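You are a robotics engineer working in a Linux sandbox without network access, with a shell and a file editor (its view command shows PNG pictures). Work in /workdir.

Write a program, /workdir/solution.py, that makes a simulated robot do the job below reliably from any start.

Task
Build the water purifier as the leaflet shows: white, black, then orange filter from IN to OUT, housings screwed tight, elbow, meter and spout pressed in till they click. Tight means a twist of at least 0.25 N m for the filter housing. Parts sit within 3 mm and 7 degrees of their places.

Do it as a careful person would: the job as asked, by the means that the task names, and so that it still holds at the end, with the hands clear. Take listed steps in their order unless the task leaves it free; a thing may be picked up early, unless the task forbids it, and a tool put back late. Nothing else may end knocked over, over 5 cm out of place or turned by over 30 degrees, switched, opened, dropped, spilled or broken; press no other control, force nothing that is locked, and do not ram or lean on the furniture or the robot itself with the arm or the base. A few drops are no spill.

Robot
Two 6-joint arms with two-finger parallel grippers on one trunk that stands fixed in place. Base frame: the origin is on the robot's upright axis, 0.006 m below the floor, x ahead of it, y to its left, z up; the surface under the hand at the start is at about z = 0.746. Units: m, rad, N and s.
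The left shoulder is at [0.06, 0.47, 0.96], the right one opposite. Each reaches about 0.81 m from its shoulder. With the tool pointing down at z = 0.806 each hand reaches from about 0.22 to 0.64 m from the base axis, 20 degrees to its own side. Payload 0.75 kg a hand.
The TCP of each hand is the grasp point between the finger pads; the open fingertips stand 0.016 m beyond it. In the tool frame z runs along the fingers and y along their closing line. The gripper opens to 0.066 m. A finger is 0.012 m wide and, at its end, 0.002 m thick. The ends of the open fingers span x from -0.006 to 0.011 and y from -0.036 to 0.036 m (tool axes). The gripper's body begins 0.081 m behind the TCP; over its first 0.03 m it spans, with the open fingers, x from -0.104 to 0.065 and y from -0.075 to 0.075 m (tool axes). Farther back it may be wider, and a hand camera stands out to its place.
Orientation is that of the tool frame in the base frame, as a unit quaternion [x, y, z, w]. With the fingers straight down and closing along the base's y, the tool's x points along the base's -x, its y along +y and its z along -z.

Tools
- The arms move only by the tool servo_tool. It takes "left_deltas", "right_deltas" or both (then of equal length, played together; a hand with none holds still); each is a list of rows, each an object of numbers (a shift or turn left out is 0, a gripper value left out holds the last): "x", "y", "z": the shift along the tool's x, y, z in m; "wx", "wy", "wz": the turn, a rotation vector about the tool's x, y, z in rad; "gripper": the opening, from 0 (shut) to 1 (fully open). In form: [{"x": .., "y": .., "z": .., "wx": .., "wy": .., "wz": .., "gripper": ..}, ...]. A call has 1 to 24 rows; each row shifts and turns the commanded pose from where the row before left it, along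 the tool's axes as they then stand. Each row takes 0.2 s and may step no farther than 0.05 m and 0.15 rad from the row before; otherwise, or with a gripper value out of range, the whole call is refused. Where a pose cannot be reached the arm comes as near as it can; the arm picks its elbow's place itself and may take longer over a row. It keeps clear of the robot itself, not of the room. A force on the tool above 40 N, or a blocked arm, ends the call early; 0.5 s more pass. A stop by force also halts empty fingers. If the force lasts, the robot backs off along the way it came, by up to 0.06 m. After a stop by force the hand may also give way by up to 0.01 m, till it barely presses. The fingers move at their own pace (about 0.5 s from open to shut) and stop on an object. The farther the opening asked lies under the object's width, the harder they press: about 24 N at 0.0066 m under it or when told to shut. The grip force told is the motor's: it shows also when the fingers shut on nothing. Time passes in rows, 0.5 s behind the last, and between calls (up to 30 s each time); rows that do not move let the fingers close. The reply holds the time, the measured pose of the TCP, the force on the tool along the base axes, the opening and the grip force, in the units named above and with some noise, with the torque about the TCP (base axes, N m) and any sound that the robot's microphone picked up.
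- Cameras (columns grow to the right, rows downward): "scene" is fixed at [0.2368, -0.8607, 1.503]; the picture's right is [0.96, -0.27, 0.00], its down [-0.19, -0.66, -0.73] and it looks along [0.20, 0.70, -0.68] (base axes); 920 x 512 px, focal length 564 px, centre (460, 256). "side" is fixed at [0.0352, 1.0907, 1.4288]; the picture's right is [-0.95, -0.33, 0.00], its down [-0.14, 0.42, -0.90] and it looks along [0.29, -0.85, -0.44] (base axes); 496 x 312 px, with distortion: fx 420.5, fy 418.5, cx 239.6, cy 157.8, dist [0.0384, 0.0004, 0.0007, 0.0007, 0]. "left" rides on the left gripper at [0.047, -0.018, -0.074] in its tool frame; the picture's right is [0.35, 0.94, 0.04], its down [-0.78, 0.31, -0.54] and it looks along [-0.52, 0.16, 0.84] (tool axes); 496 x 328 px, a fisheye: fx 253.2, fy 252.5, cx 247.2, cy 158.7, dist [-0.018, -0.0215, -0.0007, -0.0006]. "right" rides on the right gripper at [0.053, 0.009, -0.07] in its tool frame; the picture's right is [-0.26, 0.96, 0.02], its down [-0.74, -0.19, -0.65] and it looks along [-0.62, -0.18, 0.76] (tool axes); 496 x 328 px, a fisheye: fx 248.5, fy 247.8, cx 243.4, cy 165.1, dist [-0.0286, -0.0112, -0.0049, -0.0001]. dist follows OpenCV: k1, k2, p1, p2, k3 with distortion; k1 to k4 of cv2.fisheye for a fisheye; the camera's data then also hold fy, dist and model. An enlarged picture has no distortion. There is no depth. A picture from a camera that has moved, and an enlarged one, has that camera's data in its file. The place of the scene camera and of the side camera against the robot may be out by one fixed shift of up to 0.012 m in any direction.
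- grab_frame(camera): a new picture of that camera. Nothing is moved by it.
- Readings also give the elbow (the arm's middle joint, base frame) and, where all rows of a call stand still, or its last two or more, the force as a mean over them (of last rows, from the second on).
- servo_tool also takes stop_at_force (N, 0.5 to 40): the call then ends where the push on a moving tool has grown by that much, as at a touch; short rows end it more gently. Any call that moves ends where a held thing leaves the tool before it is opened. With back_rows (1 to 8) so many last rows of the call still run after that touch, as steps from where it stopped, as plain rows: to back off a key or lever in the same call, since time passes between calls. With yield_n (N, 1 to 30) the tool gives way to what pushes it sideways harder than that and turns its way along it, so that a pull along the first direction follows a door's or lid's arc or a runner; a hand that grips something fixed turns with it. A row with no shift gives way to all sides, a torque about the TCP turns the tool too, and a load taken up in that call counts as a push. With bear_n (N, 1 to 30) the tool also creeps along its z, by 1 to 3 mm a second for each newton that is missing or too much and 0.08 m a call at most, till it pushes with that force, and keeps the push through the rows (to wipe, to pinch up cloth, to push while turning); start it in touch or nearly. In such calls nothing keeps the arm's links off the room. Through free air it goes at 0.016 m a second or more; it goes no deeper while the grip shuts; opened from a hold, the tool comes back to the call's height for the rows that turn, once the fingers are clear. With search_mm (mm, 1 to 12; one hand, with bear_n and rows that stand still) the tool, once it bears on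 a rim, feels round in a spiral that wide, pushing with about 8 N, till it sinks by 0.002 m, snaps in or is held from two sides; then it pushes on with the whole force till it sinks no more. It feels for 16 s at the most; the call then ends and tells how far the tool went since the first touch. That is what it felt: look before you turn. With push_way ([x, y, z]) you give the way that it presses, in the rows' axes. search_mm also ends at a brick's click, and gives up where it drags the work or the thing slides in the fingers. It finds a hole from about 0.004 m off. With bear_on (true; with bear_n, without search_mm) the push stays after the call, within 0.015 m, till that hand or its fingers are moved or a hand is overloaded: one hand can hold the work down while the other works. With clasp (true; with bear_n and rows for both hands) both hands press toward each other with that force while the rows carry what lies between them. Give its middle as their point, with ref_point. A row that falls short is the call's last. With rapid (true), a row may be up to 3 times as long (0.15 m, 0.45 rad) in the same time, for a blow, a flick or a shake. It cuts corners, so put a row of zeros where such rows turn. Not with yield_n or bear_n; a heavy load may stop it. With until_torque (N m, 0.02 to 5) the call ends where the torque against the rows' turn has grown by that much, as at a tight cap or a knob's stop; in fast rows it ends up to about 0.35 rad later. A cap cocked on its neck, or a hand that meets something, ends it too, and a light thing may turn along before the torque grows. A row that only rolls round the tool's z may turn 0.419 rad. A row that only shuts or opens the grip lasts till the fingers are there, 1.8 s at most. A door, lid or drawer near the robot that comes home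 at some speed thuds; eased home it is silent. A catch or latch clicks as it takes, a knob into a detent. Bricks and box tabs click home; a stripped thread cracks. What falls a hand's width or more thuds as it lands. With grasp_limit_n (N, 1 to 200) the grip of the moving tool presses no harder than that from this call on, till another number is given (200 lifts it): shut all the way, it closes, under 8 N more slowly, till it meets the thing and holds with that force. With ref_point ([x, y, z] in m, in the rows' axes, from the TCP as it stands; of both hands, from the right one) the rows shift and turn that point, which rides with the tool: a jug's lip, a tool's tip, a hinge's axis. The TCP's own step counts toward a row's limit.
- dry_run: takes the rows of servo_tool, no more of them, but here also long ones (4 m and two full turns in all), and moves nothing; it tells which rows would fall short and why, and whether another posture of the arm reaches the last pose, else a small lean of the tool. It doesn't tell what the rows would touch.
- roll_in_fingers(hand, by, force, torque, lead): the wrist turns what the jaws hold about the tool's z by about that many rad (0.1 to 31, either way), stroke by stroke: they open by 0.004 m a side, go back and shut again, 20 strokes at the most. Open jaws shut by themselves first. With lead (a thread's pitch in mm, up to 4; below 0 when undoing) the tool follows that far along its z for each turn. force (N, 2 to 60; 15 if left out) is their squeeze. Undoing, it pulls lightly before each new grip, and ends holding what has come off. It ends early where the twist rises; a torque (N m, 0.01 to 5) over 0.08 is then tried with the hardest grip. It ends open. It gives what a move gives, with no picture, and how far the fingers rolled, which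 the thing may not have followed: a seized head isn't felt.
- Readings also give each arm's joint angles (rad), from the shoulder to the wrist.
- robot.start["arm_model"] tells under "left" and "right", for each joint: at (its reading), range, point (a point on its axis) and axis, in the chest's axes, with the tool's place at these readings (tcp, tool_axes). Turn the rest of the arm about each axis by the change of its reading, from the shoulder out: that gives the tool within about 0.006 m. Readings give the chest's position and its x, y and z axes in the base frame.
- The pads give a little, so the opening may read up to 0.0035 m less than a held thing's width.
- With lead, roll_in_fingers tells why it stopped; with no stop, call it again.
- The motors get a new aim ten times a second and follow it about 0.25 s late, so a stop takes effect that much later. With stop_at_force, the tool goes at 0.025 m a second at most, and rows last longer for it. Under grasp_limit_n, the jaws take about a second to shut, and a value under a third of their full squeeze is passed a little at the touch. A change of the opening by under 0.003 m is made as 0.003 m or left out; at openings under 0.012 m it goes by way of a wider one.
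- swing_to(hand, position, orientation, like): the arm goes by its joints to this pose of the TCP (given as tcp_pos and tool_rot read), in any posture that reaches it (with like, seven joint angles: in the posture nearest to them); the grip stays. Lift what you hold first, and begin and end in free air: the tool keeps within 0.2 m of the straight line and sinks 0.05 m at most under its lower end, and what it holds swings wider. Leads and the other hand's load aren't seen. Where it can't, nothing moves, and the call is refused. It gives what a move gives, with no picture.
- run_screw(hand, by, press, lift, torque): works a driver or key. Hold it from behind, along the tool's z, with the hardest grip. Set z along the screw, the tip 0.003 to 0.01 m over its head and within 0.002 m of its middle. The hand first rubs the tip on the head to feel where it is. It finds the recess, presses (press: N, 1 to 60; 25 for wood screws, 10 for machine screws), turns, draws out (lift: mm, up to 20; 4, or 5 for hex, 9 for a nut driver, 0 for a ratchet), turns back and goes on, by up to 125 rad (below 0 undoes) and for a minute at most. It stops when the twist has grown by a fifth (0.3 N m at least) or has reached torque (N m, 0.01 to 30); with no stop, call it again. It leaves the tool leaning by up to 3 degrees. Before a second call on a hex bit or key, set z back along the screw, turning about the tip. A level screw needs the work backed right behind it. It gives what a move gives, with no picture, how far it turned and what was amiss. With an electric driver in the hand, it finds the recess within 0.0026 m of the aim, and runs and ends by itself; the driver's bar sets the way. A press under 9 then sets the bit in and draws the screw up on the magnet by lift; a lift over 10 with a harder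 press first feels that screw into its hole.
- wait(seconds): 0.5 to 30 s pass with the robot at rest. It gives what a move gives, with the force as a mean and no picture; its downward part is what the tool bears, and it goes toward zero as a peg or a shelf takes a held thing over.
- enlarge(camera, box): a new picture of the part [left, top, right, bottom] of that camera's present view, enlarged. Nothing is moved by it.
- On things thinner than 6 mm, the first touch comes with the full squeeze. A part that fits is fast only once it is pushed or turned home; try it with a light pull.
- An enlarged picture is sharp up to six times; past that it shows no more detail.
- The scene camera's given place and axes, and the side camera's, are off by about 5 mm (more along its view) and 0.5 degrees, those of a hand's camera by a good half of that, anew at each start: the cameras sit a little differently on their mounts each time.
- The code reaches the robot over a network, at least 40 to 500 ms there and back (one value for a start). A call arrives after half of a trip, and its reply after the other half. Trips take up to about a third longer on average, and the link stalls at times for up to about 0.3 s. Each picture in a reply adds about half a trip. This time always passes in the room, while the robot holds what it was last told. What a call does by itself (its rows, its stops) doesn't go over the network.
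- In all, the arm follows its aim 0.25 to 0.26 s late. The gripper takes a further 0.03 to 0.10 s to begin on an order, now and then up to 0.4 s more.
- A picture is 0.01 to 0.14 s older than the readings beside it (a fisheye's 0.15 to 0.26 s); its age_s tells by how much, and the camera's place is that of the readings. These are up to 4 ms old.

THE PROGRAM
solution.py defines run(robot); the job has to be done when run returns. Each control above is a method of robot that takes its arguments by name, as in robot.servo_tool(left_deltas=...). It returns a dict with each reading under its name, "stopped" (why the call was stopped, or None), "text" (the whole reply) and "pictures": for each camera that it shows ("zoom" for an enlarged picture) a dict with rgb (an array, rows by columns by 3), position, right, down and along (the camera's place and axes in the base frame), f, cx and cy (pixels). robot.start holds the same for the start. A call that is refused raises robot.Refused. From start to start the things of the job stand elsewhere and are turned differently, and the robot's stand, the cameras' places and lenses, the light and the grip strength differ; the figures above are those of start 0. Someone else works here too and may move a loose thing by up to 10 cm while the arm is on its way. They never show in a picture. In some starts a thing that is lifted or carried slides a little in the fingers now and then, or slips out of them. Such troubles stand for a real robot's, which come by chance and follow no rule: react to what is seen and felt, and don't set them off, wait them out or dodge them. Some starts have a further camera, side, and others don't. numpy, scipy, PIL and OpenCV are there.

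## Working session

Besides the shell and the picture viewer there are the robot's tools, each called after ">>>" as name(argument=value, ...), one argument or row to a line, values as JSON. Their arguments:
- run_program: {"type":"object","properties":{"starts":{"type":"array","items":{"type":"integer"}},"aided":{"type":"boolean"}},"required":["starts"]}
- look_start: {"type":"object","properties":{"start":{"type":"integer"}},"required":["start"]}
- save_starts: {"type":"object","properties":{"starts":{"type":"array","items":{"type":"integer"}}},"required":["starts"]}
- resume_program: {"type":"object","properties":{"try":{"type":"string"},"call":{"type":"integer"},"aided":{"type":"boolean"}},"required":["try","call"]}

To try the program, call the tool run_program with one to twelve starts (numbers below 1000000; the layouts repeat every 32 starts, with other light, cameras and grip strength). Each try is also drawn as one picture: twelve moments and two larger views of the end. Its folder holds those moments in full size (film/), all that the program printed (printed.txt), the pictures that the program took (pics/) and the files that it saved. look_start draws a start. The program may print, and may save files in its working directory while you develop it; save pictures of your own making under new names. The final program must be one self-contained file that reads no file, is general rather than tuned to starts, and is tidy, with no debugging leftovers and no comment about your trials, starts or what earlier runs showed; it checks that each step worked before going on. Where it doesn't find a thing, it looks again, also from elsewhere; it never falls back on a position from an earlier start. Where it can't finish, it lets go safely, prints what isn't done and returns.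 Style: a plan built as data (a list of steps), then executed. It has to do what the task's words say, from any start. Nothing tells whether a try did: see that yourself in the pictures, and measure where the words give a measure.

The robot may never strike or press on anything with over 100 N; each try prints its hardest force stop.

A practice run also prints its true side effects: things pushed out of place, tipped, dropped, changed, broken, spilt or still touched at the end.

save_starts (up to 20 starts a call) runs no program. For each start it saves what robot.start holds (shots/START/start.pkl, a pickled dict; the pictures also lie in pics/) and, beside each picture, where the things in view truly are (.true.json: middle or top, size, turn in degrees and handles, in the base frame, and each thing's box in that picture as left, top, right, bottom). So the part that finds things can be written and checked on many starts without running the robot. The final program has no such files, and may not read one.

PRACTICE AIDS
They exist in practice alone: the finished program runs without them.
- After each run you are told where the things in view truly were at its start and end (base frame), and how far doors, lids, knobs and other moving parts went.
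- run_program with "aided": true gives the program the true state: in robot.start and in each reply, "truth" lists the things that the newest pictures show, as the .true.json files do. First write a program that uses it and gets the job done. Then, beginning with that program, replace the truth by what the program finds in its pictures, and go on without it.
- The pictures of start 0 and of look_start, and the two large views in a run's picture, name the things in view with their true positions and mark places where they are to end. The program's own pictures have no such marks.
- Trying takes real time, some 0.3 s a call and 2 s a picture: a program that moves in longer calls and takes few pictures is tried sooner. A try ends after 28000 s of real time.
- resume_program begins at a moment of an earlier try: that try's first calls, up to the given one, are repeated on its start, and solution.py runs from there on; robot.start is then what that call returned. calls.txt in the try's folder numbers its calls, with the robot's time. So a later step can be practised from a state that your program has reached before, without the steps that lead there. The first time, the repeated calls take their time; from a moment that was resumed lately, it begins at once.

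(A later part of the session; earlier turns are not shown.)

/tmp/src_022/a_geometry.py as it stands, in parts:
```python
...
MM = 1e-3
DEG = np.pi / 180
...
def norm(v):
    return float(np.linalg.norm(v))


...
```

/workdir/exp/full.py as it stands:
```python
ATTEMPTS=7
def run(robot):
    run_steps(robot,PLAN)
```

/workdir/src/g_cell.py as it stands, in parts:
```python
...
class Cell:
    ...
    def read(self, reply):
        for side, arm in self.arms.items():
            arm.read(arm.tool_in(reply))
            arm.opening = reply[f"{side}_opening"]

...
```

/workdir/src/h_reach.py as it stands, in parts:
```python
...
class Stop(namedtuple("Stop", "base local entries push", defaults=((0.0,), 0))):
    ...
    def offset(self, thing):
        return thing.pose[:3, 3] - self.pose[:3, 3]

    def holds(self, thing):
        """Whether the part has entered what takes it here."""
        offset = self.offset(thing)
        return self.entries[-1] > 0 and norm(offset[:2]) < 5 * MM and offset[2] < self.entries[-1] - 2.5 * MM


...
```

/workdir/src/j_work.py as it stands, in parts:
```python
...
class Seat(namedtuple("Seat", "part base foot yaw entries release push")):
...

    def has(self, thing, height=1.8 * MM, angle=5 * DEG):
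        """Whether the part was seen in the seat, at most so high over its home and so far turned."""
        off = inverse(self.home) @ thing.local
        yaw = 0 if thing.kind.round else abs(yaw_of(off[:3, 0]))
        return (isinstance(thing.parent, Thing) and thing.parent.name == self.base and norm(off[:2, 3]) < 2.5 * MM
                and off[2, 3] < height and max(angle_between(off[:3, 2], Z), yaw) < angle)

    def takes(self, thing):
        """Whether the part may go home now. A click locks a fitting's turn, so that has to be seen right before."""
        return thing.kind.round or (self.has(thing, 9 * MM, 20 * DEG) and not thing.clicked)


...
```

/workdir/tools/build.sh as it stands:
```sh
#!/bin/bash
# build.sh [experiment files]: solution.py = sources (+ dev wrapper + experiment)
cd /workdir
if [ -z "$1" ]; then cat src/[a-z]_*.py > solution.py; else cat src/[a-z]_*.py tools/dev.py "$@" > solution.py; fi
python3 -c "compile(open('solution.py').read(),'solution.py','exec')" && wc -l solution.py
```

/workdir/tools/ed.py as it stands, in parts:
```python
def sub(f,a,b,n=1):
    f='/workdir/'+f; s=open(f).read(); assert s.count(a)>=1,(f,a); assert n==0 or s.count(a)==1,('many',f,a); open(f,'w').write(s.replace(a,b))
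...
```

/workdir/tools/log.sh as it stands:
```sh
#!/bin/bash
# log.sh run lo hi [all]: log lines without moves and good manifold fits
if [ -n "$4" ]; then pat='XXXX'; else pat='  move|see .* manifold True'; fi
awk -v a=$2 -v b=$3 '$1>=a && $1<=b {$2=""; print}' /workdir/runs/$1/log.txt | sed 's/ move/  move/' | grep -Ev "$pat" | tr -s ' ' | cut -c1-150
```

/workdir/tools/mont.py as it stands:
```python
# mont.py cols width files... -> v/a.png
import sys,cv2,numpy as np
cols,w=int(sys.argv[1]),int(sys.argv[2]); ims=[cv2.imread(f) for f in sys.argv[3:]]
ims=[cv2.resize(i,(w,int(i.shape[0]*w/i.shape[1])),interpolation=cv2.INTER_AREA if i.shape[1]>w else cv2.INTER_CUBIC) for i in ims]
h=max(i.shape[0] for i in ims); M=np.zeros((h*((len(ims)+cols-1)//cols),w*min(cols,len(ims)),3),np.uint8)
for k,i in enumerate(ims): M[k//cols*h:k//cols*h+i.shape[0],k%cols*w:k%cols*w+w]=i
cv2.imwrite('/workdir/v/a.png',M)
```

```bash
cd /workdir && for s in 2 5 3; do echo == $s; grep "TRUTH\|SEEN\|SOUND\|CLOSED\|TROUBLE" runs/025_start$s/log.txt | sed "s/'size[^]]*], //g; s/'name': //; s/'centre': //" | cut -c1-190; done | head -80
```

```text
== 2
 111  135.9 CLOSED spout op 10.7 of 11.8 [-0.3 -1.  -0.2 -0.1  0.2  0.1]
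 128  154.4 TROUBLE the spout did not go down into its place
 161  200.1 SEEN spout True [ -78.9 -125.6   22.2   -2.8   -0.4 -178.3]
 162  200.1 TRUTH loose ['sealing ring', 'white filter', 'filter plug', 'sealing ring', 'black filter', 'filter plug', 'sealing ring', 'orange filter', 'filter plug', 'inlet strainer', 'flow
 173  218.6 TRUTH open ['sealing ring', 'white filter', 'filter plug', 'sealing ring', 'black filter', 'filter plug', 'sealing ring', 'orange filter', 'filter plug', 'inlet strainer', 'flow 
 175  219.9 TRUTH held ['sealing ring', 'white filter', 'filter plug', 'sealing ring', 'black filter', 'filter plug', 'sealing ring', 'orange filter', 'filter plug', 'inlet strainer', 'flow 
 175  219.9 CLOSED spout op 10.7 of 11.8 [-0.   1.  -0.2 -0.  -0.2  0.1]
 177  221.4 TRUTH held ['sealing ring', 'white filter', 'filter plug', 'sealing ring', 'black filter', 'filter plug', 'sealing ring', 'orange filter', 'filter plug', 'inlet strainer', 'flow 
 179  222.7 TRUTH held ['sealing ring', 'white filter', 'filter plug', 'sealing ring', 'black filter', 'filter plug', 'sealing ring', 'orange filter', 'filter plug', 'inlet strainer', 'flow 
 181  223.9 TRUTH held ['sealing ring', 'white filter', 'filter plug', 'sealing ring', 'black filter', 'filter plug', 'sealing ring', 'orange filter', 'filter plug', 'inlet strainer', 'flow 
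 182  225.2 SOUND snap
 183  225.2 TRUTH held ['sealing ring', 'white filter', 'filter plug', 'sealing ring', 'black filter', 'filter plug', 'sealing ring', 'orange filter', 'filter plug', 'inlet strainer', 'flow 
 185  226.6 TRUTH held ['sealing ring', 'white filter', 'filter plug', 'sealing ring', 'black filter', 'filter plug', 'sealing ring', 'orange filter', 'filter plug', 'inlet strainer', 'flow 
 204  264.1 SEEN spout True [ -77.8 -124.8   21.3    0.1   -0.6  179.3]
 205  264.1 TRUTH clicked ['sealing ring', 'white filter', 'filter plug', 'sealing ring', 'black filter', 'filter plug', 'sealing ring', 'orange filter', 'filter plug', 'inlet strainer', 'fl
 216  283.4 CLOSED spout op 10.7 of 11.8 [-0.7 -0.6 -0.6  0.2 -0.1 -0.2]
 224  291.8 SOUND pop
 260  342.8 SEEN spout True [ -78.3 -125.    23.1   -3.1   -0.4  177.2]
 261  342.8 TRUTH loose ['sealing ring', 'white filter', 'filter plug', 'sealing ring', 'black filter', 'filter plug', 'sealing ring', 'orange filter', 'filter plug', 'inlet strainer', 'flow
 272  360.9 TRUTH open ['sealing ring', 'white filter', 'filter plug', 'sealing ring', 'black filter', 'filter plug', 'sealing ring', 'orange filter', 'filter plug', 'inlet strainer', 'flow 
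 274  362.2 TRUTH held ['sealing ring', 'white filter', 'filter plug', 'sealing ring', 'black filter', 'filter plug', 'sealing ring', 'orange filter', 'filter plug', 'inlet strainer', 'flow 
 274  362.2 CLOSED spout op 10.7 of 11.8 [-0.5 -0.1 -1.7  0.2  0.1 -0.1]
 276  363.7 TRUTH held ['sealing ring', 'white filter', 'filter plug', 'sealing ring', 'black filter', 'filter plug', 'sealing ring', 'orange filter', 'filter plug', 'inlet strainer', 'flow 
 278  365.0 TRUTH held ['sealing ring', 'white filter', 'filter plug', 'sealing ring', 'black filter', 'filter plug', 'sealing ring', 'orange filter', 'filter plug', 'inlet strainer', 'flow 
 280  366.3 TRUTH held ['sealing ring', 'white filter', 'filter plug', 'sealing ring', 'black filter', 'filter plug', 'sealing ring', 'orange filter', 'filter plug', 'inlet strainer', 'flow 
 281  367.5 SOUND snap
 282  367.5 TRUTH held ['sealing ring', 'white filter', 'filter plug', 'sealing ring', 'black filter', 'filter plug', 'sealing ring', 'orange filter', 'filter plug', 'inlet strainer', 'flow 
 284  368.8 TRUTH held ['sealing ring', 'white filter', 'filter plug', 'sealing ring', 'black filter', 'filter plug', 'sealing ring', 'orange filter', 'filter plug', 'inlet strainer', 'flow 
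 302  405.1 SEEN spout True [ -77.9 -124.9   20.6   -0.    -0.5 -179.4]
 303  405.1 TRUTH clicked ['sealing ring', 'white filter', 'filter plug', 'sealing ring', 'black filter', 'filter plug', 'sealing ring', 'orange filter', 'filter plug', 'inlet strainer', 'fl
== 5
  90  133.5 CLOSED spout op 10.5 of 11.8 [-1.   0.2 -0.4  0.1  0.1 -0.2]
 129  194.9 SEEN spout True [ -78.8 -124.7   21.5   -2.5    0.3  177.1]
 130  194.9 TRUTH loose ['sealing ring', 'white filter', 'filter plug', 'sealing ring', 'black filter', 'filter plug', 'sealing ring', 'orange filter', 'filter plug', 'inlet strainer', 'flow
 141  213.5 TRUTH open ['sealing ring', 'white filter', 'filter plug', 'sealing ring', 'black filter', 'filter plug', 'sealing ring', 'orange filter', 'filter plug', 'inlet strainer', 'flow 
 143  214.7 TRUTH held ['sealing ring', 'white filter', 'filter plug', 'sealing ring', 'black filter', 'filter plug', 'sealing ring', 'orange filter', 'filter plug', 'inlet strainer', 'flow 
 143  214.7 CLOSED spout op 10.5 of 11.8 [ 0.2 -0.3  0.1  0.  -0.1 -0. ]
 145  216.1 TRUTH held ['sealing ring', 'white filter', 'filter plug', 'sealing ring', 'black filter', 'filter plug', 'sealing ring', 'orange filter', 'filter plug', 'inlet strainer', 'flow 
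 147  217.3 TRUTH held ['sealing ring', 'white filter', 'filter plug', 'sealing ring', 'black filter', 'filter plug', 'sealing ring', 'orange filter', 'filter plug', 'inlet strainer', 'flow 
 149  218.6 TRUTH held ['sealing ring', 'white filter', 'filter plug', 'sealing ring', 'black filter', 'filter plug', 'sealing ring', 'orange filter', 'filter plug', 'inlet strainer', 'flow 
 150  219.8 SOUND snap
 151  219.8 TRUTH held ['sealing ring', 'white filter', 'filter plug', 'sealing ring', 'black filter', 'filter plug', 'sealing ring', 'orange filter', 'filter plug', 'inlet strainer', 'flow 
 153  221.0 TRUTH held ['sealing ring', 'white filter', 'filter plug', 'sealing ring', 'black filter', 'filter plug', 'sealing ring', 'orange filter', 'filter plug', 'inlet strainer', 'flow 
 172  262.9 SEEN spout True [ -77.9 -125.    20.7    0.4   -0.2  178.4]
 173  262.9 TRUTH clicked ['sealing ring', 'white filter', 'filter plug', 'sealing ring', 'black filter', 'filter plug', 'sealing ring', 'orange filter', 'filter plug', 'inlet strainer', 'fl
 184  281.6 CLOSED spout op 10.5 of 11.8 [ 0.4 -0.5 -0.9 -0.1  0.   0.2]
 185  282.6 SOUND pop
 223  340.8 SEEN spout True [ -78.2 -124.7   22.    -2.4   -0.   177.8]
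 224  340.8 TRUTH loose ['sealing ring', 'white filter', 'filter plug', 'sealing ring', 'black filter', 'filter plug', 'sealing ring', 'orange filter', 'filter plug', 'inlet strainer', 'flow
 235  359.4 TRUTH open ['sealing ring', 'white filter', 'filter plug', 'sealing ring', 'black filter', 'filter plug', 'sealing ring', 'orange filter', 'filter plug', 'inlet strainer', 'flow 
 237  360.6 TRUTH held ['sealing ring', 'white filter', 'filter plug', 'sealing ring', 'black filter', 'filter plug', 'sealing ring', 'orange filter', 'filter plug', 'inlet strainer', 'flow 
 237  360.6 CLOSED spout op 10.5 of 11.8 [-0.   0.2 -1.2  0.2  0.1 -0.1]
 239  362.0 TRUTH held ['sealing ring', 'white filter', 'filter plug', 'sealing ring', 'black filter', 'filter plug', 'sealing ring', 'orange filter', 'filter plug', 'inlet strainer', 'flow 
 241  363.2 TRUTH held ['sealing ring', 'white filter', 'filter plug', 'sealing ring', 'black filter', 'filter plug', 'sealing ring', 'orange filter', 'filter plug', 'inlet strainer', 'flow 
 242  364.7 SOUND snap
 243  364.7 TRUTH held ['sealing ring', 'white filter', 'filter plug', 'sealing ring', 'black filter', 'filter plug', 'sealing ring', 'orange filter', 'filter plug', 'inlet strainer', 'flow 
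 245  365.9 TRUTH held ['sealing ring', 'white filter', 'filter plug', 'sealing ring', 'black filter', 'filter plug', 'sealing ring', 'orange filter', 'filter plug', 'inlet strainer', 'flow 
 264  407.4 SEEN spout True [ -78.  -125.    20.7    0.    -0.1  179.6]
 265  407.4 TRUTH clicked ['sealing ring', 'white filter', 'filter plug', 'sealing ring', 'black filter', 'filter plug', 'sealing ring', 'orange filter', 'filter plug', 'inlet strainer', 'fl
== 3
  91  161.1 CLOSED spout op 10.6 of 11.8 [-0.6 -0.1 -0.4  0.1 -0.1  0.1]
 128  226.1 SEEN spout True [ -78.7 -124.6   22.4   -2.6    0.9  175.7]
 129  226.1 TRUTH loose ['sealing ring', 'white filter', 'filter plug', 'sealing ring', 'black filter', 'filter plug', 'sealing ring', 'orange filter', 'filter plug', 'inlet strainer', 'flow
 140  248.1 TRUTH open ['sealing ring', 'white filter', 'filter plug', 'sealing ring', 'black filter', 'filter plug', 'sealing ring', 'orange filter', 'filter plug', 'inlet strainer', 'flow 
 142  250.0 TRUTH held ['sealing ring', 'white filter', 'filter plug', 'sealing ring', 'black filter', 'filter plug', 'sealing ring', 'orange filter', 'filter plug', 'inlet strainer', 'flow 
 142  250.0 CLOSED spout op 10.6 of 11.8 [-1.   0.   0.4 -0.1 -0.2  0.1]
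 144  252.1 TRUTH held ['sealing ring', 'white filter', 'filter plug', 'sealing ring', 'black filter', 'filter plug', 'sealing ring', 'orange filter', 'filter plug', 'inlet strainer', 'flow 
 146  254.1 TRUTH held ['sealing ring', 'white filter', 'filter plug', 'sealing ring', 'black filter', 'filter plug', 'sealing ring', 'orange filter', 'filter plug', 'inlet strainer', 'flow 
 148  256.0 TRUTH held ['sealing ring', 'white filter', 'filter plug', 'sealing ring', 'black filter', 'filter plug', 'sealing ring', 'orange filter', 'filter plug', 'inlet strainer', 'flow 
 150  257.9 TRUTH held ['sealing ring', 'white filter', 'filter plug', 'sealing ring', 'black filter', 'filter plug', 'sealing ring', 'orange filter', 'filter plug', 'inlet strainer', 'flow 
 151  259.8 SOUND snap
 152  259.8 TRUTH held ['sealing ring', 'white filter', 'filter plug', 'sealing ring', 'black filter', 'filter plug', 'sealing ring', 'orange filter', 'filter plug', 'inlet strainer', 'flow 
 154  261.7 TRUTH held ['sealing ring', 'white filter', 'filter plug', 'sealing ring', 'black filter', 'filter plug', 'sealing ring', 'orange filter', 'filter plug', 'inlet strainer', 'flow 
 173  306.2 SEEN spout True [ -78.1 -124.8   21.2    0.5   -0.4  179.8]
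 174  306.2 TRUTH clicked ['sealing ring', 'white filter', 'filter plug', 'sealing ring', 'black filter', 'filter plug', 'sealing ring', 'orange filter', 'filter plug', 'inlet strainer', 'fl
 185  329.9 CLOSED spout op 10.6 of 11.8 [-0.5  0.  -0.1 -0.2  0.  -0.2]
 188  333.8 SOUND pop
 224  397.6 SEEN spout True [ -78.5 -125.    22.8   -3.2   -0.2  178.2]
 225  397.6 TRUTH loose ['sealing ring', 'white filter', 'filter plug', 'sealing ring', 'black filter', 'filter plug', 'sealing ring', 'orange filter', 'filter plug', 'inlet strainer', 'flow
```

```bash
cd /workdir && sed -i 's/def has(self, thing, height=1.8 \* MM, angle=5 \* DEG)/def has(self, thing, height=1.8 * MM, angle=6 * DEG)/' src/j_work.py && tools/log.sh 025_start2 111 146 all | cut -c1-150 | grep -v manifold; grep SEEN runs/025_start3/log.txt | tail -1
```

```text
111 CLOSED spout op 10.7 of 11.8 [-0.3 -1. -0.2 -0.1 0.2 0.1]
112 move right 1 err [-0.4 0.4 -2.8 -0.1 0.2 0. ] F [ 4.9 6.9 -7.3] T [0.18, -0.09, -0.06] op 10.7 push 0
113 move right 1 err [-0.8 -1.6 -3.8 -0.5 0.2 0.1] F [11.1 16.4 -5.9] T [-0.03, 0.0, 0.0] op 10.7 push 0
114 move right 1 err [-0.4 -0.7 -3.8 -0.4 0.3 -0.3] F [ 1.7 3.2 -6.4] T [0.18, -0.1, -0.08] op 10.7 push 0
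115 move right 2 err [-0.4 -1.6 -4.2 -0.6 0.1 -0.1] F [ 8. 12. -6.2] T [0.21, -0.1, -0.08] op 10.7
116 see right spout True e0.79 c0.70 s0.77 [-0.6 1.1 4.8 -3.7 -0.7 0.3]
116 INHAND spout [ 0.1 2. 2.4 -3.7 0.3 -0.2]
116 LEG spout 2.0 0.0s right held tilt 33>34 w12 from [370.5 122.9 818.6] to [ -78. -125. 24.] yaw 180 True
117 move right 15 err [ 0.9 0.2 0.1 -0.1 0.4 0. ] F [10.8 4.2 -4.9] T [-0.1, -0.06, -0.03] op 10.7
118 move right 1 err [ 1.2 0.6 -3.5 0.1 0.1 -0.3] F [0.8 0. 2.6] T [-0.08, 0.17, 0.16] op 10.7
118 at [ -76.8 -124.3 46.5 0.1 -0.1 179.7]
120 see side spout True e0.92 c0.70 s0.19 [ 1.3 -7.3 -0.3 1. 0. 0.5]
121 see right spout True e0.59 c0.70 s0.81 [-0.8 -1.3 1.3 0.5 1.7 0.2]
121 INHAND spout [-0. 1.4 -4.7 2.7 -1. 0.5]
122 move right 2 err [-0.2 0.8 -0.4 0.1 0.2 0. ] F [-8.2 -3.3 0.7] T [0.08, -0.21, -0.17] op 10.7
122 at [ -78.4 -124.1 45.6 0.2 -0.1 -180. ]
123 move right 1 err [-0.7 0.2 -0.3 -0.2 0.3 0.2] F [-3.5 -1.2 2.6] T [0.06, 0.1, 0.05] op 10.7
123 at [ -79. -124.9 42.7 0.3 0.2 -179.8]
124 move right 1 err [ 0.4 0.3 0.9 -0.1 -0.2 0. ] F [1.6 1.2 3.1] T [-0.08, 0.18, 0.16] op 10.7
124 at [ -77.5 -124.8 40.9 -0.2 0.1 -180. ]
125 move right 1 err [-0.3 0.3 0.6 -0.1 -0.2 0. ] F [1.1 0.5 4.3] T [-0.05, 0.13, 0.16] op 10.7 push 0
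125 at [ -78.1 -124.7 37.5 -0.2 0.1 -180. ]
126 move right 1 err [ 0.2 0.5 3.2 0.2 -0.2 -0.2] F [ 0.6 -1.3 8.3] T [-0.09, 0.27, 0.15] op 10.7 push 0
126 at [ -77.6 -124.3 36.8 -0.2 -0.2 179.8]
127 move right 1 err [ 0.4 0.6 2. 0.2 -0.1 -0.3] F [-7. -3.4 9.2] T [0.11, -0.12, -0.14] op 10.7 push 6
127 at [ -77.4 -124.3 36.7 -0.1 -0.2 179.7]
128 move right 1 err [ 0.3 0.8 0.1 -0.2 -0. 0.2] F [-5.4 -1.6 2.3] T [0.08, -0.14, -0.17] op 10.7 push 0
128 at [ -77.7 -124.4 36.8 -0. 0.2 -179.8]
128 TROUBLE the spout did not go down into its place
128 LEG spout 2.7 0.0s right held tilt 31>31 w12 from [ 433. -188.6 852.2] to [ -78. -125. 24.] yaw 180 True
129 move right 1 err [ 1.3 0.1 3.9 -0.1 -0. 0. ] F [ 7.9 3.3 -4.4] T [0.05, 0.19, 0.08] op 10.7 push 0
129 at [ -76.4 -124.5 49.7 -0.1 0.2 -179.8]
130 move right 1 err [ 0.8 -0.4 2.2 -0.1 0. -0.1] F [ 2. 0.9 -7.3] T [0.04, -0.16, -0.15] op 10.7 push 0
130 at [ -77.1 -124.9 60.9 -0. 0.3 -180. ]
131 move right 1 err [ 0.6 -0.2 2.1 -0. -0.1 -0.2] F [ 3. 1.5 -5.5] T [0.05, -0.11, -0.13] op 10.7
131 at [ -77. -124.7 72.8 -0.1 0.2 180. ]
132 see right spout True e0.70 c0.70 s0.78 [ 0.4 3.1 5. -2.9 0.7 -0.6]
132 INHAND spout [-0.3 -1.1 2.2 -2.5 -0.2 -0.6]
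133 move right 3 err [ 0.2 0.3 -0.7 -0.1 0.1 0. ] F [0.7 0. 3.3] T [-0.08, 0.1, 0.07] op 10.7
134 move right 1 err [-0.5 0.3 -1.1 -0.1 0.3 0.1] F [-0.5 0. 3.2] T [-0.07, 0.17, 0.17] op 10.7
134 at [ -78.8 -124.7 48.9 0.3 0. -179.9]
136 see side spout True e0.90 c0.70 s0.26 [-0.4 -3.9 0.1 1. -0.5 1. ]
137 see right spout True e0.58 c0.70 s0.80 [-0.2 -1.7 2.3 0.8 1.1 0.2]
137 INHAND spout [-0.2 1.1 -1.9 2.1 -0.1 0.4]
138 move right 1 err [-0.5 0.2 0.5 -0.1 -0. -0.1] F [-7.2 -2.8 1.5] T [0.05, 0.17, 0.1] op 10.7
138 at [ -78.5 -124.8 46.4 -0. 0.1 179.9]
139 move right 1 err [ 0.8 0.7 1.1 -0.2 0.1 -0.1] F [-8.2 -3.5 2. ] T [0.0, 0.16, 0.05] op 10.7
139 at [ -77.2 -124.5 44. 0.1 0.2 179.9]
140 move right 1 err [ 0.5 0.5 0.6 -0.1 -0.4 0.2] F [ 0.7 -0.1 3.5] T [-0.06, 0.17, 0.17] op 10.7
140 at [ -77.1 -124.6 40.6 -0.4 0.1 -179.8]
141 move right 1 err [-0.2 0.7 0. 0. 0. 0. ] F [0.8 1.1 4.7] T [-0.04, 0.15, 0.17] op 10.7 push 0
141 at [ -78.2 -124.3 36.6 0. -0. -180. ]
142 move right 1 err [ 0.4 1.6 3. 0.5 -0.2 -0.2] F [0.2 1.1 5.3] T [0.14, 0.2, 0.06] op 10.7 push 0
142 at [ -77.3 -123. 35.7 -0.2 -0.5 179.8]
143 move right 1 err [-0.3 2.5 1. 0.3 -0.2 -0.1] F [5.6 3.7 7.6] T [0.24, 0.09, 0.07] op 10.7 push 6
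143 at [ -78.3 -123.2 34.8 -0.2 -0.3 179.9]
144 move right 1 err [-0.4 1. 0.5 -0. 0.1 0.2] F [-6.4 -0.9 1.6] T [0.13, -0.2, -0.16] op 10.7 push 0
144 at [ -78.4 -124. 35.3 0.1 0. -179.8]
146 move right 1 err [-1.2 0. 0.7 -0.2 0.1 0.1] F [ 9.9 5.1 -4.4] T [-0.06, -0.03, 0.04] op 25.5 push 0
 267  475.2 SEEN spout True [ -78.2 -124.8   21.2    0.5   -0.4 -179.4]
```

```bash
cd /workdir && python3 - <<'E'
exec(open('tools/ed.py').read())
sub('src/h_reach.py','''        offset = self.offset(thing)
        return self.entries[-1] > 0 and norm(offset[:2]) < 5 * MM and offset[2] < self.entries[-1] - 2.5 * MM
''','''        offset, entry = self.offset(thing), self.entries[-1]
        return entry > 0 and norm(offset[:2]) < 5 * MM and offset[2] < min(entry - 2.5 * MM, 7 * MM)
''')
sub('src/j_work.py','self.has(thing, 9 * MM, 20 * DEG)','self.has(thing, 7 * MM, 20 * DEG)')
E
tools/build.sh exp/full.py
```

```text
2762 solution.py
```

>>> run_program(
  starts=[1,4,7,9,10,11,32,34,35,37],
)

```text
start 1: the program ran to its end; ended at 1931 s after 1273 calls; force stops 0; side effects: none; picture: runs/026_start1/film.png
truly, at the start (base frame, m): sealing ring middle [0.384, 0.002, 0.765], turned -91.0 degrees; white filter middle [0.662, -0.125, 0.796], turned -47.0 degrees; filter plug middle [0.575, -0.255, 0.757], turned -30.0 degrees; sealing ring middle [0.379, -0.088, 0.765], turned -98.0 degrees; black filter middle [0.618, -0.331, 0.796], turned -26.0 degrees; filter plug middle [0.685, 0.114, 0.757], turned -90.0 degrees; sealing ring middle [0.374, -0.178, 0.765], turned -112.0 degrees; orange filter middle [0.502, -0.285, 0.796], turned 15.0 degrees; filter plug middle [0.726, -0.428, 0.757], turned 13.0 degrees; inlet strainer middle [0.457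, -0.357, 0.757], turned 38.0 degrees; flow restrictor middle [0.501, -0.336, 0.757], turned 88.0 degrees; filter housing middle [0.66, 0.026, 0.778], turned 82.0 degrees; filter housing middle [0.462, 0.501, 0.778], turned 150.0 degrees; filter housing middle [0.524, 0.385, 0.778], turned 4.0 degrees; inlet elbow middle [0.347, 0.302, 0.758], turned 121.0 degrees; pressure meter middle [0.687, 0.398, 0.769], turned -3.0 degrees
truly, at the end (base frame, m): sealing ring middle [0.56, 0.074, 0.781], turned -136.0 degrees; white filter middle [0.559, 0.074, 0.842], turned -69.0 degrees; filter plug middle [0.558, 0.074, 0.89], turned -61.0 degrees; sealing ring middle [0.567, -0.017, 0.781], turned -86.0 degrees; black filter middle [0.567, -0.016, 0.842], turned -21.0 degrees; filter plug middle [0.576, -0.108, 0.891], turned -16.0 degrees; sealing ring middle [0.574, -0.106, 0.781], turned -99.0 degrees; orange filter middle [0.575, -0.107, 0.843], turned -173.0 degrees; filter plug middle [0.567, -0.015, 0.89], turned 78.0 degrees; inlet strainer middle [0.478, 0.102, 0.787], turned 171.0 degrees; flow restrictor middle [0.499, -0.147, 0.787], turned -118.0 degrees; filter housing middle [0.566, -0.016, 0.845], turned 165.0 degrees; filter housing middle [0.559, 0.074, 0.845], turned 93.0 degrees; filter housing middle [0.574, -0.106, 0.845], turned 166.0 degrees; inlet elbow middle [0.478, 0.109, 0.825], turned -85.0 degrees; pressure meter middle [0.485, 0.022, 0.802], turned 21.0 degrees
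DONE 101:ring is not where it was
calls 1273 pics 298 sim 1930s cpu 94s mem 332MB

start 4: the program ran to its end; ended at 1632 s after 1124 calls; force stops 1, the hardest at 40 N; side effects: none; picture: runs/026_start4/film.png
truly, at the start (base frame, m): sealing ring middle [0.3, -0.055, 0.753], turned 102.0 degrees; white filter middle [0.503, -0.623, 0.784], turned -110.0 degrees; filter plug middle [0.498, -0.489, 0.745], turned 161.0 degrees; sealing ring middle [0.314, -0.149, 0.753], turned -103.0 degrees; black filter middle [0.42, -0.418, 0.784], turned -172.0 degrees; filter plug middle [0.245, -0.23, 0.745], turned 74.0 degrees; sealing ring middle [0.329, -0.234, 0.753], turned 95.0 degrees; orange filter middle [0.537, -0.334, 0.784], turned -136.0 degrees; filter plug middle [0.347, -0.323, 0.745], turned -168.0 degrees; inlet strainer middle [0.249, 0.06, 0.746], turned -166.0 degrees; flow restrictor middle [0.324, -0.511, 0.746], turned 4.0 degrees; filter housing middle [0.568, 0.115, 0.766], turned 127.0 degrees; filter housing middle [0.363, 0.386, 0.766], turned -84.0 degrees; filter housing middle [0.43, 0.106, 0.766], turned 130.0 degrees; inlet elbow middle [0.322, 0.251, 0.747], turned 156.0 degrees; pressure meter middle [0.258, 0.293, 0.758], turned 50.0 degrees
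truly, at the end (base frame, m): sealing ring middle [0.487, -0.037, 0.769], turned -73.0 degrees; white filter middle [0.487, -0.037, 0.831], turned 72.0 degrees; filter plug middle [0.487, -0.037, 0.879], turned 4.0 degrees; sealing ring middle [0.502, -0.216, 0.769], turned -58.0 degrees; black filter middle [0.494, -0.127, 0.83], turned -8.0 degrees; filter plug middle [0.502, -0.216, 0.878], turned -2.0 degrees; sealing ring middle [0.495, -0.127, 0.769], turned -159.0 degrees; orange filter middle [0.502, -0.216, 0.83], turned -132.0 degrees; filter plug middle [0.494, -0.127, 0.878], turned -3.0 degrees; inlet strainer middle [0.406, -0.009, 0.776], turned 68.0 degrees; flow restrictor middle [0.427, -0.258, 0.776], turned 149.0 degrees; filter housing middle [0.502, -0.216, 0.833], turned -54.0 degrees; filter housing middle [0.494, -0.127, 0.833], turned 145.0 degrees; filter housing middle [0.487, -0.037, 0.833], turned 97.0 degrees; inlet elbow middle [0.405, -0.002, 0.813], turned -85.0 degrees; pressure meter middle [0.413, -0.089, 0.79], turned 151.0 degrees
DONE 709:housing slid in fingers|847:elbow needs another hold|920:elbow slid in fingers
calls 1124 pics 293 sim 1632s cpu 75s mem 285MB

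start 7: the program ran to its end; ended at 1584 s after 1081 calls; force stops 0; side effects: none; picture: runs/026_start7/film.png
truly, at the start (base frame, m): sealing ring middle [0.329, -0.007, 0.76], turned -72.0 degrees; white filter middle [0.516, -0.571, 0.791], turned 61.0 degrees; filter plug middle [0.536, -0.264, 0.752], turned -168.0 degrees; sealing ring middle [0.327, -0.096, 0.76], turned -92.0 degrees; black filter middle [0.44, -0.246, 0.791], turned -58.0 degrees; filter plug middle [0.313, -0.328, 0.752], turned 52.0 degrees; sealing ring middle [0.326, -0.187, 0.76], turned 89.0 degrees; orange filter middle [0.601, -0.117, 0.791], turned -127.0 degrees; filter plug middle [0.462, -0.321, 0.752], turned -112.0 degrees; inlet strainer middle [0.287, -0.266, 0.752], turned 10.0 degrees; flow restrictor middle [0.372, 0.428, 0.752], turned 30.0 degrees; filter housing middle [0.534, 0.157, 0.773], turned -5.0 degrees; filter housing middle [0.553, 0.25, 0.773], turned -20.0 degrees; filter housing middle [0.438, 0.32, 0.773], turned 59.0 degrees; inlet elbow middle [0.351, 0.109, 0.753], turned -3.0 degrees; pressure meter middle [0.304, 0.371, 0.764], turned 23.0 degrees
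truly, at the end (base frame, m): sealing ring middle [0.493, 0.038, 0.776], turned 27.0 degrees; white filter middle [0.493, 0.037, 0.837], turned -96.0 degrees; filter plug middle [0.496, -0.142, 0.885], turned 12.0 degrees; sealing ring middle [0.495, -0.142, 0.776], turned 135.0 degrees; black filter middle [0.494, -0.052, 0.837], turned 134.0 degrees; filter plug middle [0.494, -0.051, 0.885], turned -178.0 degrees; sealing ring middle [0.494, -0.052, 0.776], turned -79.0 degrees; orange filter middle [0.496, -0.143, 0.837], turned -101.0 degrees; filter plug middle [0.493, 0.037, 0.885], turned -30.0 degrees; inlet strainer middle [0.415, 0.071, 0.782], turned -86.0 degrees; flow restrictor middle [0.418, -0.179, 0.782], turned 71.0 degrees; filter housing middle [0.493, 0.037, 0.84], turned -168.0 degrees; filter housing middle [0.496, -0.143, 0.84], turned -147.0 degrees; filter housing middle [0.494, -0.053, 0.84], turned 163.0 degrees; inlet elbow middle [0.414, 0.078, 0.82], turned -89.0 degrees; pressure meter middle [0.416, -0.009, 0.797], turned -167.0 degrees
DONE 
calls 1081 pics 264 sim 1584s cpu 74s mem 289MB

start 9: the program ran to its end; ended at 1824 s after 1347 calls; force stops 0; side effects: none; picture: runs/026_start9/film.png
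truly, at the start (base frame, m): sealing ring middle [0.39, 0.195, 0.75], turned 98.0 degrees; white filter middle [0.423, -0.157, 0.781], turned -172.0 degrees; filter plug middle [0.69, -0.205, 0.742], turned -8.0 degrees; sealing ring middle [0.403, 0.106, 0.75], turned 98.0 degrees; black filter middle [0.542, -0.132, 0.781], turned -157.0 degrees; filter plug middle [0.346, -0.078, 0.742], turned -20.0 degrees; sealing ring middle [0.416, 0.017, 0.75], turned 95.0 degrees; orange filter middle [0.437, -0.242, 0.781], turned 125.0 degrees; filter plug middle [0.584, -0.225, 0.742], turned 8.0 degrees; inlet strainer middle [0.557, -0.249, 0.743], turned -40.0 degrees; flow restrictor middle [0.662, 0.406, 0.743], turned -31.0 degrees; filter housing middle [0.661, -0.054, 0.764], turned 88.0 degrees; filter housing middle [0.706, 0.193, 0.764], turned 79.0 degrees; filter housing middle [0.789, 0.455, 0.764], turned -52.0 degrees; inlet elbow middle [0.622, 0.517, 0.744], turned 149.0 degrees; pressure meter middle [0.552, 0.348, 0.755], turned 151.0 degrees
truly, at the end (base frame, m): sealing ring middle [0.573, 0.112, 0.766], turned 37.0 degrees; white filter middle [0.581, 0.201, 0.828], turned -99.0 degrees; filter plug middle [0.563, 0.022, 0.876], turned -2.0 degrees; sealing ring middle [0.581, 0.201, 0.766], turned 31.0 degrees; black filter middle [0.573, 0.112, 0.828], turned -168.0 degrees; filter plug middle [0.582, 0.201, 0.876], turned -71.0 degrees; sealing ring middle [0.564, 0.023, 0.766], turned 126.0 degrees; orange filter middle [0.564, 0.022, 0.828], turned -131.0 degrees; inlet strainer middle [0.506, 0.244, 0.773], turned 45.0 degrees; flow restrictor middle [0.483, -0.005, 0.773], turned -26.0 degrees; filter housing middle [0.581,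 0.202, 0.83], turned -176.0 degrees; filter housing middle [0.564, 0.022, 0.83], turned 158.0 degrees; filter housing middle [0.573, 0.112, 0.83], turned -144.0 degrees; inlet elbow middle [0.507, 0.251, 0.811], turned -95.0 degrees; pressure meter middle [0.499, 0.164, 0.787], turned -64.0 degrees; outlet spout middle [0.46, -0.003, 0.843], turned -96.0 degrees
DONE 1144:elbow slid in fingers|1255:spout is not where it was
calls 1347 pics 312 sim 1824s cpu 77s mem 230MB

start 10: the program ran to its end; ended at 1757 s after 1246 calls; force stops 0; side effects: none; picture: runs/026_start10/film.png
truly, at the start (base frame, m): sealing ring middle [0.347, -0.067, 0.76], turned 91.0 degrees; white filter middle [0.674, -0.396, 0.791], turned -35.0 degrees; filter plug middle [0.667, -0.152, 0.752], turned -140.0 degrees; sealing ring middle [0.35, -0.158, 0.76], turned 95.0 degrees; black filter middle [0.627, -0.539, 0.791], turned 4.0 degrees; filter plug middle [0.361, 0.0, 0.752], turned 173.0 degrees; sealing ring middle [0.351, -0.247, 0.76], turned -91.0 degrees; orange filter middle [0.511, -0.414, 0.791], turned -31.0 degrees; filter plug middle [0.643, -0.078, 0.752], turned 74.0 degrees; inlet strainer middle [0.401, -0.446, 0.752], turned 94.0 degrees; flow restrictor middle [0.621, -0.334, 0.752], turned 102.0 degrees; filter housing middle [0.463, 0.325, 0.773], turned -77.0 degrees; filter housing middle [0.514, 0.161, 0.773], turned -12.0 degrees; filter housing middle [0.709, 0.277, 0.773], turned 7.0 degrees; inlet elbow middle [0.611, 0.374, 0.753], turned -126.0 degrees; pressure meter middle [0.305, 0.293, 0.764], turned -56.0 degrees
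truly, at the end (base frame, m): sealing ring middle [0.55, -0.103, 0.776], turned 115.0 degrees; white filter middle [0.547, -0.013, 0.837], turned 68.0 degrees; filter plug middle [0.554, -0.193, 0.885], turned -177.0 degrees; sealing ring middle [0.547, -0.013, 0.776], turned 112.0 degrees; black filter middle [0.55, -0.103, 0.837], turned 106.0 degrees; filter plug middle [0.55, -0.103, 0.885], turned 76.0 degrees; sealing ring middle [0.553, -0.193, 0.776], turned 51.0 degrees; orange filter middle [0.553, -0.193, 0.837], turned 30.0 degrees; filter plug middle [0.548, -0.013, 0.885], turned -84.0 degrees; inlet strainer middle [0.468, 0.019, 0.782], turned -124.0 degrees; flow restrictor middle [0.477, -0.23, 0.782], turned 85.0 degrees; filter housing middle [0.55, -0.103, 0.84], turned 114.0 degrees; filter housing middle [0.553, -0.193, 0.84], turned -146.0 degrees; filter housing middle [0.547, -0.013, 0.84], turned 111.0 degrees; inlet elbow middle [0.468, 0.026, 0.82], turned -88.0 degrees; pressure meter middle [0.471, -0.061, 0.797], turned 96.0 degrees
DONE 473:housing slid in fingers|954:elbow did not go down into its place|971:elbow did not go down into its place|987:elbow did not go down into its place|1003:elbow needs another hold
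calls 1246 pics 307 sim 1756s cpu 74s mem 290MB

start 11: the program ran to its end; ended at 1622 s after 1049 calls; force stops 0; side effects: none; picture: runs/026_start11/film.png
truly, at the start (base frame, m): sealing ring middle [0.286, -0.14, 0.763], turned 84.0 degrees; white filter middle [0.569, -0.164, 0.794], turned -24.0 degrees; filter plug middle [0.606, -0.211, 0.755], turned 159.0 degrees; sealing ring middle [0.284, -0.23, 0.763], turned -72.0 degrees; black filter middle [0.588, -0.332, 0.794], turned -48.0 degrees; filter plug middle [0.467, -0.467, 0.755], turned -87.0 degrees; sealing ring middle [0.282, -0.32, 0.763], turned 93.0 degrees; orange filter middle [0.271, -0.505, 0.794], turned -152.0 degrees; filter plug middle [0.324, -0.389, 0.755], turned 140.0 degrees; inlet strainer middle [0.395, -0.531, 0.756], turned -25.0 degrees; flow restrictor middle [0.353, -0.348, 0.756], turned 71.0 degrees; filter housing middle [0.473, 0.064, 0.777], turned 44.0 degrees; filter housing middle [0.328, 0.325, 0.777], turned 87.0 degrees; filter housing middle [0.644, 0.063, 0.777], turned -30.0 degrees; inlet elbow middle [0.434, 0.184, 0.757], turned 118.0 degrees; pressure meter middle [0.652, 0.266, 0.768], turned -106.0 degrees
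truly, at the end (base frame, m): sealing ring middle [0.491, -0.182, 0.779], turned 143.0 degrees; white filter middle [0.495, -0.092, 0.841], turned 54.0 degrees; filter plug middle [0.488, -0.272, 0.889], turned -162.0 degrees; sealing ring middle [0.494, -0.093, 0.779], turned 66.0 degrees; black filter middle [0.491, -0.182, 0.841], turned -137.0 degrees; filter plug middle [0.492, -0.182, 0.889], turned -28.0 degrees; sealing ring middle [0.488, -0.272, 0.779], turned 151.0 degrees; orange filter middle [0.488, -0.272, 0.841], turned 137.0 degrees; filter plug middle [0.495, -0.093, 0.889], turned -39.0 degrees; inlet strainer middle [0.417, -0.054, 0.786], turned 65.0 degrees; flow restrictor middle [0.408, -0.304, 0.786], turned -123.0 degrees; filter housing middle [0.491, -0.182, 0.843], turned 159.0 degrees; filter housing middle [0.495, -0.092, 0.843], turned 84.0 degrees; filter housing middle [0.488, -0.272, 0.843], turned 60.0 degrees; inlet elbow middle [0.418, -0.047, 0.824], turned -92.0 degrees; pressure meter middle [0.415, -0.134, 0.8], turned -118.0 degrees
DONE 
calls 1049 pics 269 sim 1622s cpu 72s mem 290MB

start 32: the program ran to its end; ended at 1871 s after 1202 calls; force stops 0; side effects: none; picture: runs/026_start32/film.png
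truly, at the start (base frame, m): sealing ring middle [0.335, -0.027, 0.763], turned 99.0 degrees; white filter middle [0.454, -0.326, 0.794], turned 52.0 degrees; filter plug middle [0.516, -0.413, 0.755], turned -53.0 degrees; sealing ring middle [0.346, -0.117, 0.763], turned 97.0 degrees; black filter middle [0.593, -0.472, 0.794], turned -7.0 degrees; filter plug middle [0.675, 0.083, 0.755], turned 20.0 degrees; sealing ring middle [0.356, -0.206, 0.763], turned -64.0 degrees; orange filter middle [0.416, -0.414, 0.794], turned 152.0 degrees; filter plug middle [0.47, -0.499, 0.755], turned 16.0 degrees; inlet strainer middle [0.565, -0.561, 0.755], turned -157.0 degrees; flow restrictor middle [0.316, -0.321, 0.755], turned 160.0 degrees; filter housing middle [0.669, 0.235, 0.776], turned 96.0 degrees; filter housing middle [0.4, 0.363, 0.776], turned -162.0 degrees; filter housing middle [0.514, 0.181, 0.776], turned -75.0 degrees; inlet elbow middle [0.361, 0.259, 0.755], turned 60.0 degrees; pressure meter middle [0.583, 0.075, 0.767], turned -111.0 degrees
truly, at the end (base frame, m): sealing ring middle [0.546, -0.136, 0.779], turned 55.0 degrees; white filter middle [0.543, -0.047, 0.84], turned 140.0 degrees; filter plug middle [0.544, -0.046, 0.888], turned 57.0 degrees; sealing ring middle [0.547, -0.227, 0.779], turned 78.0 degrees; black filter middle [0.545, -0.137, 0.84], turned 12.0 degrees; filter plug middle [0.547, -0.227, 0.888], turned 150.0 degrees; sealing ring middle [0.543, -0.047, 0.779], turned 115.0 degrees; orange filter middle [0.548, -0.227, 0.84], turned -106.0 degrees; filter plug middle [0.545, -0.137, 0.888], turned 168.0 degrees; inlet strainer middle [0.464, -0.014, 0.785], turned -21.0 degrees; flow restrictor middle [0.471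, -0.265, 0.785], turned -47.0 degrees; filter housing middle [0.548, -0.227, 0.843], turned 23.0 degrees; filter housing middle [0.543, -0.047, 0.843], turned 161.0 degrees; filter housing middle [0.545, -0.137, 0.843], turned -158.0 degrees; inlet elbow middle [0.464, -0.007, 0.823], turned -88.0 degrees; pressure meter middle [0.466, -0.094, 0.799], turned -159.0 degrees
DONE 1104:spout is not where it was
calls 1202 pics 296 sim 1870s cpu 74s mem 301MB

start 34: the program ran to its end; ended at 1767 s after 1146 calls; force stops 0; side effects: none; picture: runs/026_start34/film.png
truly, at the start (base frame, m): sealing ring middle [0.348, 0.025, 0.748], turned 92.0 degrees; white filter middle [0.767, -0.32, 0.779], turned 42.0 degrees; filter plug middle [0.278, -0.112, 0.74], turned 29.0 degrees; sealing ring middle [0.352, -0.071, 0.748], turned -88.0 degrees; black filter middle [0.335, -0.256, 0.779], turned -70.0 degrees; filter plug middle [0.429, -0.449, 0.74], turned 171.0 degrees; sealing ring middle [0.353, -0.155, 0.748], turned 92.0 degrees; orange filter middle [0.489, -0.35, 0.779], turned 86.0 degrees; filter plug middle [0.413, -0.1, 0.74], turned -34.0 degrees; inlet strainer middle [0.454, -0.256, 0.74], turned 132.0 degrees; flow restrictor middle [0.519, -0.244, 0.74], turned -68.0 degrees; filter housing middle [0.351, 0.443, 0.761], turned 29.0 degrees; filter housing middle [0.538, 0.184, 0.761], turned -175.0 degrees; filter housing middle [0.607, 0.417, 0.761], turned -150.0 degrees; inlet elbow middle [0.527, 0.275, 0.741], turned -14.0 degrees; pressure meter middle [0.303, 0.191, 0.752], turned 84.0 degrees
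truly, at the end (base frame, m): sealing ring middle [0.521, 0.034, 0.764], turned 29.0 degrees; white filter middle [0.521, 0.034, 0.825], turned 87.0 degrees; filter plug middle [0.521, 0.033, 0.873], turned 61.0 degrees; sealing ring middle [0.527, -0.057, 0.764], turned -90.0 degrees; black filter middle [0.527, -0.056, 0.825], turned 135.0 degrees; filter plug middle [0.528, -0.056, 0.874], turned 15.0 degrees; sealing ring middle [0.532, -0.146, 0.764], turned -136.0 degrees; orange filter middle [0.533, -0.146, 0.825], turned 18.0 degrees; filter plug middle [0.533, -0.146, 0.875], turned 50.0 degrees; inlet strainer middle [0.441, 0.063, 0.77], turned 90.0 degrees; flow restrictor middle [0.457, -0.186, 0.77], turned -141.0 degrees; filter housing middle [0.527, -0.056, 0.828], turned -174.0 degrees; filter housing middle [0.533, -0.145, 0.828], turned -46.0 degrees; filter housing middle [0.521, 0.034, 0.828], turned -156.0 degrees; inlet elbow middle [0.44, 0.071, 0.808], turned -86.0 degrees; pressure meter middle [0.446, -0.016, 0.785], turned -152.0 degrees
DONE 
calls 1146 pics 275 sim 1766s cpu 73s mem 280MB

start 35: the program ran to its end; ended at 2018 s after 1148 calls; force stops 0; side effects: none; picture: runs/026_start35/film.png
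truly, at the start (base frame, m): sealing ring middle [0.323, -0.09, 0.765], turned -86.0 degrees; white filter middle [0.424, -0.435, 0.796], turned -17.0 degrees; filter plug middle [0.467, -0.328, 0.757], turned -79.0 degrees; sealing ring middle [0.324, -0.177, 0.765], turned 71.0 degrees; black filter middle [0.644, -0.181, 0.796], turned 19.0 degrees; filter plug middle [0.496, -0.297, 0.757], turned 31.0 degrees; sealing ring middle [0.327, -0.265, 0.765], turned 92.0 degrees; orange filter middle [0.576, -0.345, 0.796], turned -93.0 degrees; filter plug middle [0.668, -0.335, 0.757], turned 20.0 degrees; inlet strainer middle [0.585, -0.109, 0.757], turned -106.0 degrees; flow restrictor middle [0.604, -0.267, 0.757], turned -158.0 degrees; filter housing middle [0.374, 0.369, 0.778], turned 157.0 degrees; filter housing middle [0.6, 0.188, 0.778], turned 62.0 degrees; filter housing middle [0.452, 0.257, 0.778], turned 12.0 degrees; inlet elbow middle [0.492, 0.127, 0.758], turned 112.0 degrees; pressure meter middle [0.505, 0.364, 0.769], turned 4.0 degrees
truly, at the end (base frame, m): sealing ring middle [0.506, -0.098, 0.781], turned 42.0 degrees; white filter middle [0.495, -0.008, 0.842], turned -120.0 degrees; filter plug middle [0.494, -0.007, 0.89], turned -121.0 degrees; sealing ring middle [0.494, -0.009, 0.781], turned -93.0 degrees; black filter middle [0.505, -0.099, 0.842], turned -24.0 degrees; filter plug middle [0.505, -0.099, 0.89], turned -30.0 degrees; sealing ring middle [0.516, -0.188, 0.781], turned -2.0 degrees; orange filter middle [0.517, -0.187, 0.842], turned 94.0 degrees; filter plug middle [0.517, -0.187, 0.89], turned 88.0 degrees; inlet strainer middle [0.414, 0.016, 0.787], turned -35.0 degrees; flow restrictor middle [0.444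, -0.232, 0.787], turned 179.0 degrees; filter housing middle [0.506, -0.098, 0.845], turned -144.0 degrees; filter housing middle [0.516, -0.188, 0.845], turned -6.0 degrees; filter housing middle [0.495, -0.009, 0.845], turned 99.0 degrees; inlet elbow middle [0.413, 0.024, 0.825], turned -83.0 degrees; pressure meter middle [0.423, -0.063, 0.801], turned 102.0 degrees
DONE 456:housing is not where it was
calls 1148 pics 279 sim 2017s cpu 78s mem 297MB

start 37: the program ran to its end; ended at 1800 s after 1128 calls; force stops 0; side effects: none; picture: runs/026_start37/film.png
truly, at the start (base frame, m): sealing ring middle [0.288, 0.019, 0.76], turned -77.0 degrees; white filter middle [0.36, -0.308, 0.791], turned -105.0 degrees; filter plug middle [0.59, -0.312, 0.752], turned 13.0 degrees; sealing ring middle [0.31, -0.068, 0.76], turned -79.0 degrees; black filter middle [0.327, -0.412, 0.791], turned -60.0 degrees; filter plug middle [0.617, -0.452, 0.752], turned -28.0 degrees; sealing ring middle [0.332, -0.155, 0.76], turned 104.0 degrees; orange filter middle [0.509, -0.328, 0.791], turned -87.0 degrees; filter plug middle [0.612, -0.104, 0.752], turned -151.0 degrees; inlet strainer middle [0.597, -0.173, 0.753], turned -79.0 degrees; flow restrictor middle [0.527, 0.133, 0.753], turned 151.0 degrees; filter housing middle [0.595, 0.045, 0.773], turned -57.0 degrees; filter housing middle [0.404, 0.373, 0.773], turned 14.0 degrees; filter housing middle [0.711, 0.251, 0.773], turned -70.0 degrees; inlet elbow middle [0.329, 0.101, 0.753], turned -76.0 degrees; pressure meter middle [0.542, 0.215, 0.765], turned -55.0 degrees
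truly, at the end (base frame, m): sealing ring middle [0.488, -0.182, 0.776], turned 73.0 degrees; white filter middle [0.487, -0.002, 0.837], turned 6.0 degrees; filter plug middle [0.487, -0.092, 0.885], turned 22.0 degrees; sealing ring middle [0.487, -0.092, 0.776], turned 80.0 degrees; black filter middle [0.488, -0.092, 0.837], turned 130.0 degrees; filter plug middle [0.486, -0.003, 0.885], turned 103.0 degrees; sealing ring middle [0.487, -0.002, 0.776], turned -73.0 degrees; orange filter middle [0.488, -0.182, 0.837], turned -107.0 degrees; filter plug middle [0.488, -0.182, 0.885], turned -131.0 degrees; flow restrictor middle [0.411, -0.218, 0.783], turned 148.0 degrees; filter housing middle [0.487, -0.092, 0.84], turned 153.0 degrees; filter housing middle [0.486, -0.002, 0.84], turned 102.0 degrees; filter housing middle [0.488, -0.182, 0.84], turned 63.0 degrees; inlet elbow middle [0.408, 0.039, 0.82], turned -89.0 degrees; pressure meter middle [0.409, -0.048, 0.797], turned 15.0 degrees; outlet spout middle [0.387, -0.218, 0.852], turned -90.0 degrees
DONE 339:plug is not where it was
calls 1128 pics 278 sim 1799s cpu 78s mem 276MB
```

```bash
cd /workdir && cat > tools/ends.sh <<'E'
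#!/bin/bash
# final SEEN per step + last torque of each housing
for d in runs/$1_start*; do echo -n "${d#*_start}: "; awk '/STEP/{if(s)printf "%s | ",s; if(t)printf "T%s | ",t; s="";t=""} /SEEN (plug|elbow|spout|meter|housing) True/{gsub(/[][]/," "); if($4=="elbow"||$4=="spout") s=substr($4,1,2)" "$8" y"$11; else s=substr($4,1,1)$8} /TURN/{gsub(/[][]/," ");t=$NF} END{print ""}' $d/log.txt; done
E
chmod +x tools/ends.sh; tools/ends.sh 026; python3 tools/mont.py 5 380 runs/026_start*/snap/*end_scene.jpg
```

```text
1: h-0.4 | p102.9 | p102.7 | p102.6 | h4.9 | T0.66 | h5. | T0.89 | h4.8 | T0.65 | el 21. y90.4 | sp 22.4 y179.7 | m2.8 | sp 21.1 y-178.8 | 
10: p-29.7 | p102.9 | p103. | p102.8 | h5.4 | T0.77 | h5.3 | T1.13 | h5.1 | T0.74 | el 21. y90.2 | m2.8 | sp 20.3 y-177.9 | 
11: p102.6 | p102.8 | p102.6 | h5. | T0.95 | h4.9 | T0.82 | h4.9 | T0.73 | el 21. y89.6 | m2.9 | sp 21.1 y-178.9 | 
32: p103.1 | p103. | p102.7 | h5.3 | T0.83 | h5.3 | T0.86 | h5. | T1.01 | el 20.9 y90.1 | m2.8 | sp 20.8 y-178.6 | 
34: p102.6 | p103.9 | p104.1 | h4.9 | T0.62 | h5. | T0.91 | h5. | T0.79 | el 21. y90.7 | m2.8 | sp 21. y-174.7 | 
35: p103.3 | p102.8 | p103.3 | h4.8 | T0.93 | h4.8 | T0.7 | h4.7 | T0.74 | el 21.1 y90.4 | m2.7 | sp 20.9 y179.8 | 
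37: p102.6 | p102.7 | p102.7 | h4.5 | T0.58 | h5.1 | T0.74 | h4.9 | T1.43 | el 21.1 y89.4 | m2.9 | sp 20.9 y178.3 | 
4: p102.9 | p102.6 | p102.8 | h5. | T0.91 | h4.8 | T0.63 | h4.9 | T0.88 | el 21. y90. | m3. | sp 21. y-178.1 | 
7: p102.7 | p103. | p102.6 | h5.1 | T0.67 | h4.9 | T0.97 | h5.1 | T0.75 | el 21. y90.2 | m2.8 | sp 20.9 y-179.8 | 
9: p102.5 | p102.5 | p102.6 | h4.9 | T0.53 | h4.8 | T1.21 | h4.9 | T0.59 | el 21.1 y89.5 | m2.9 | sp 21.2 y178.9 | 
```

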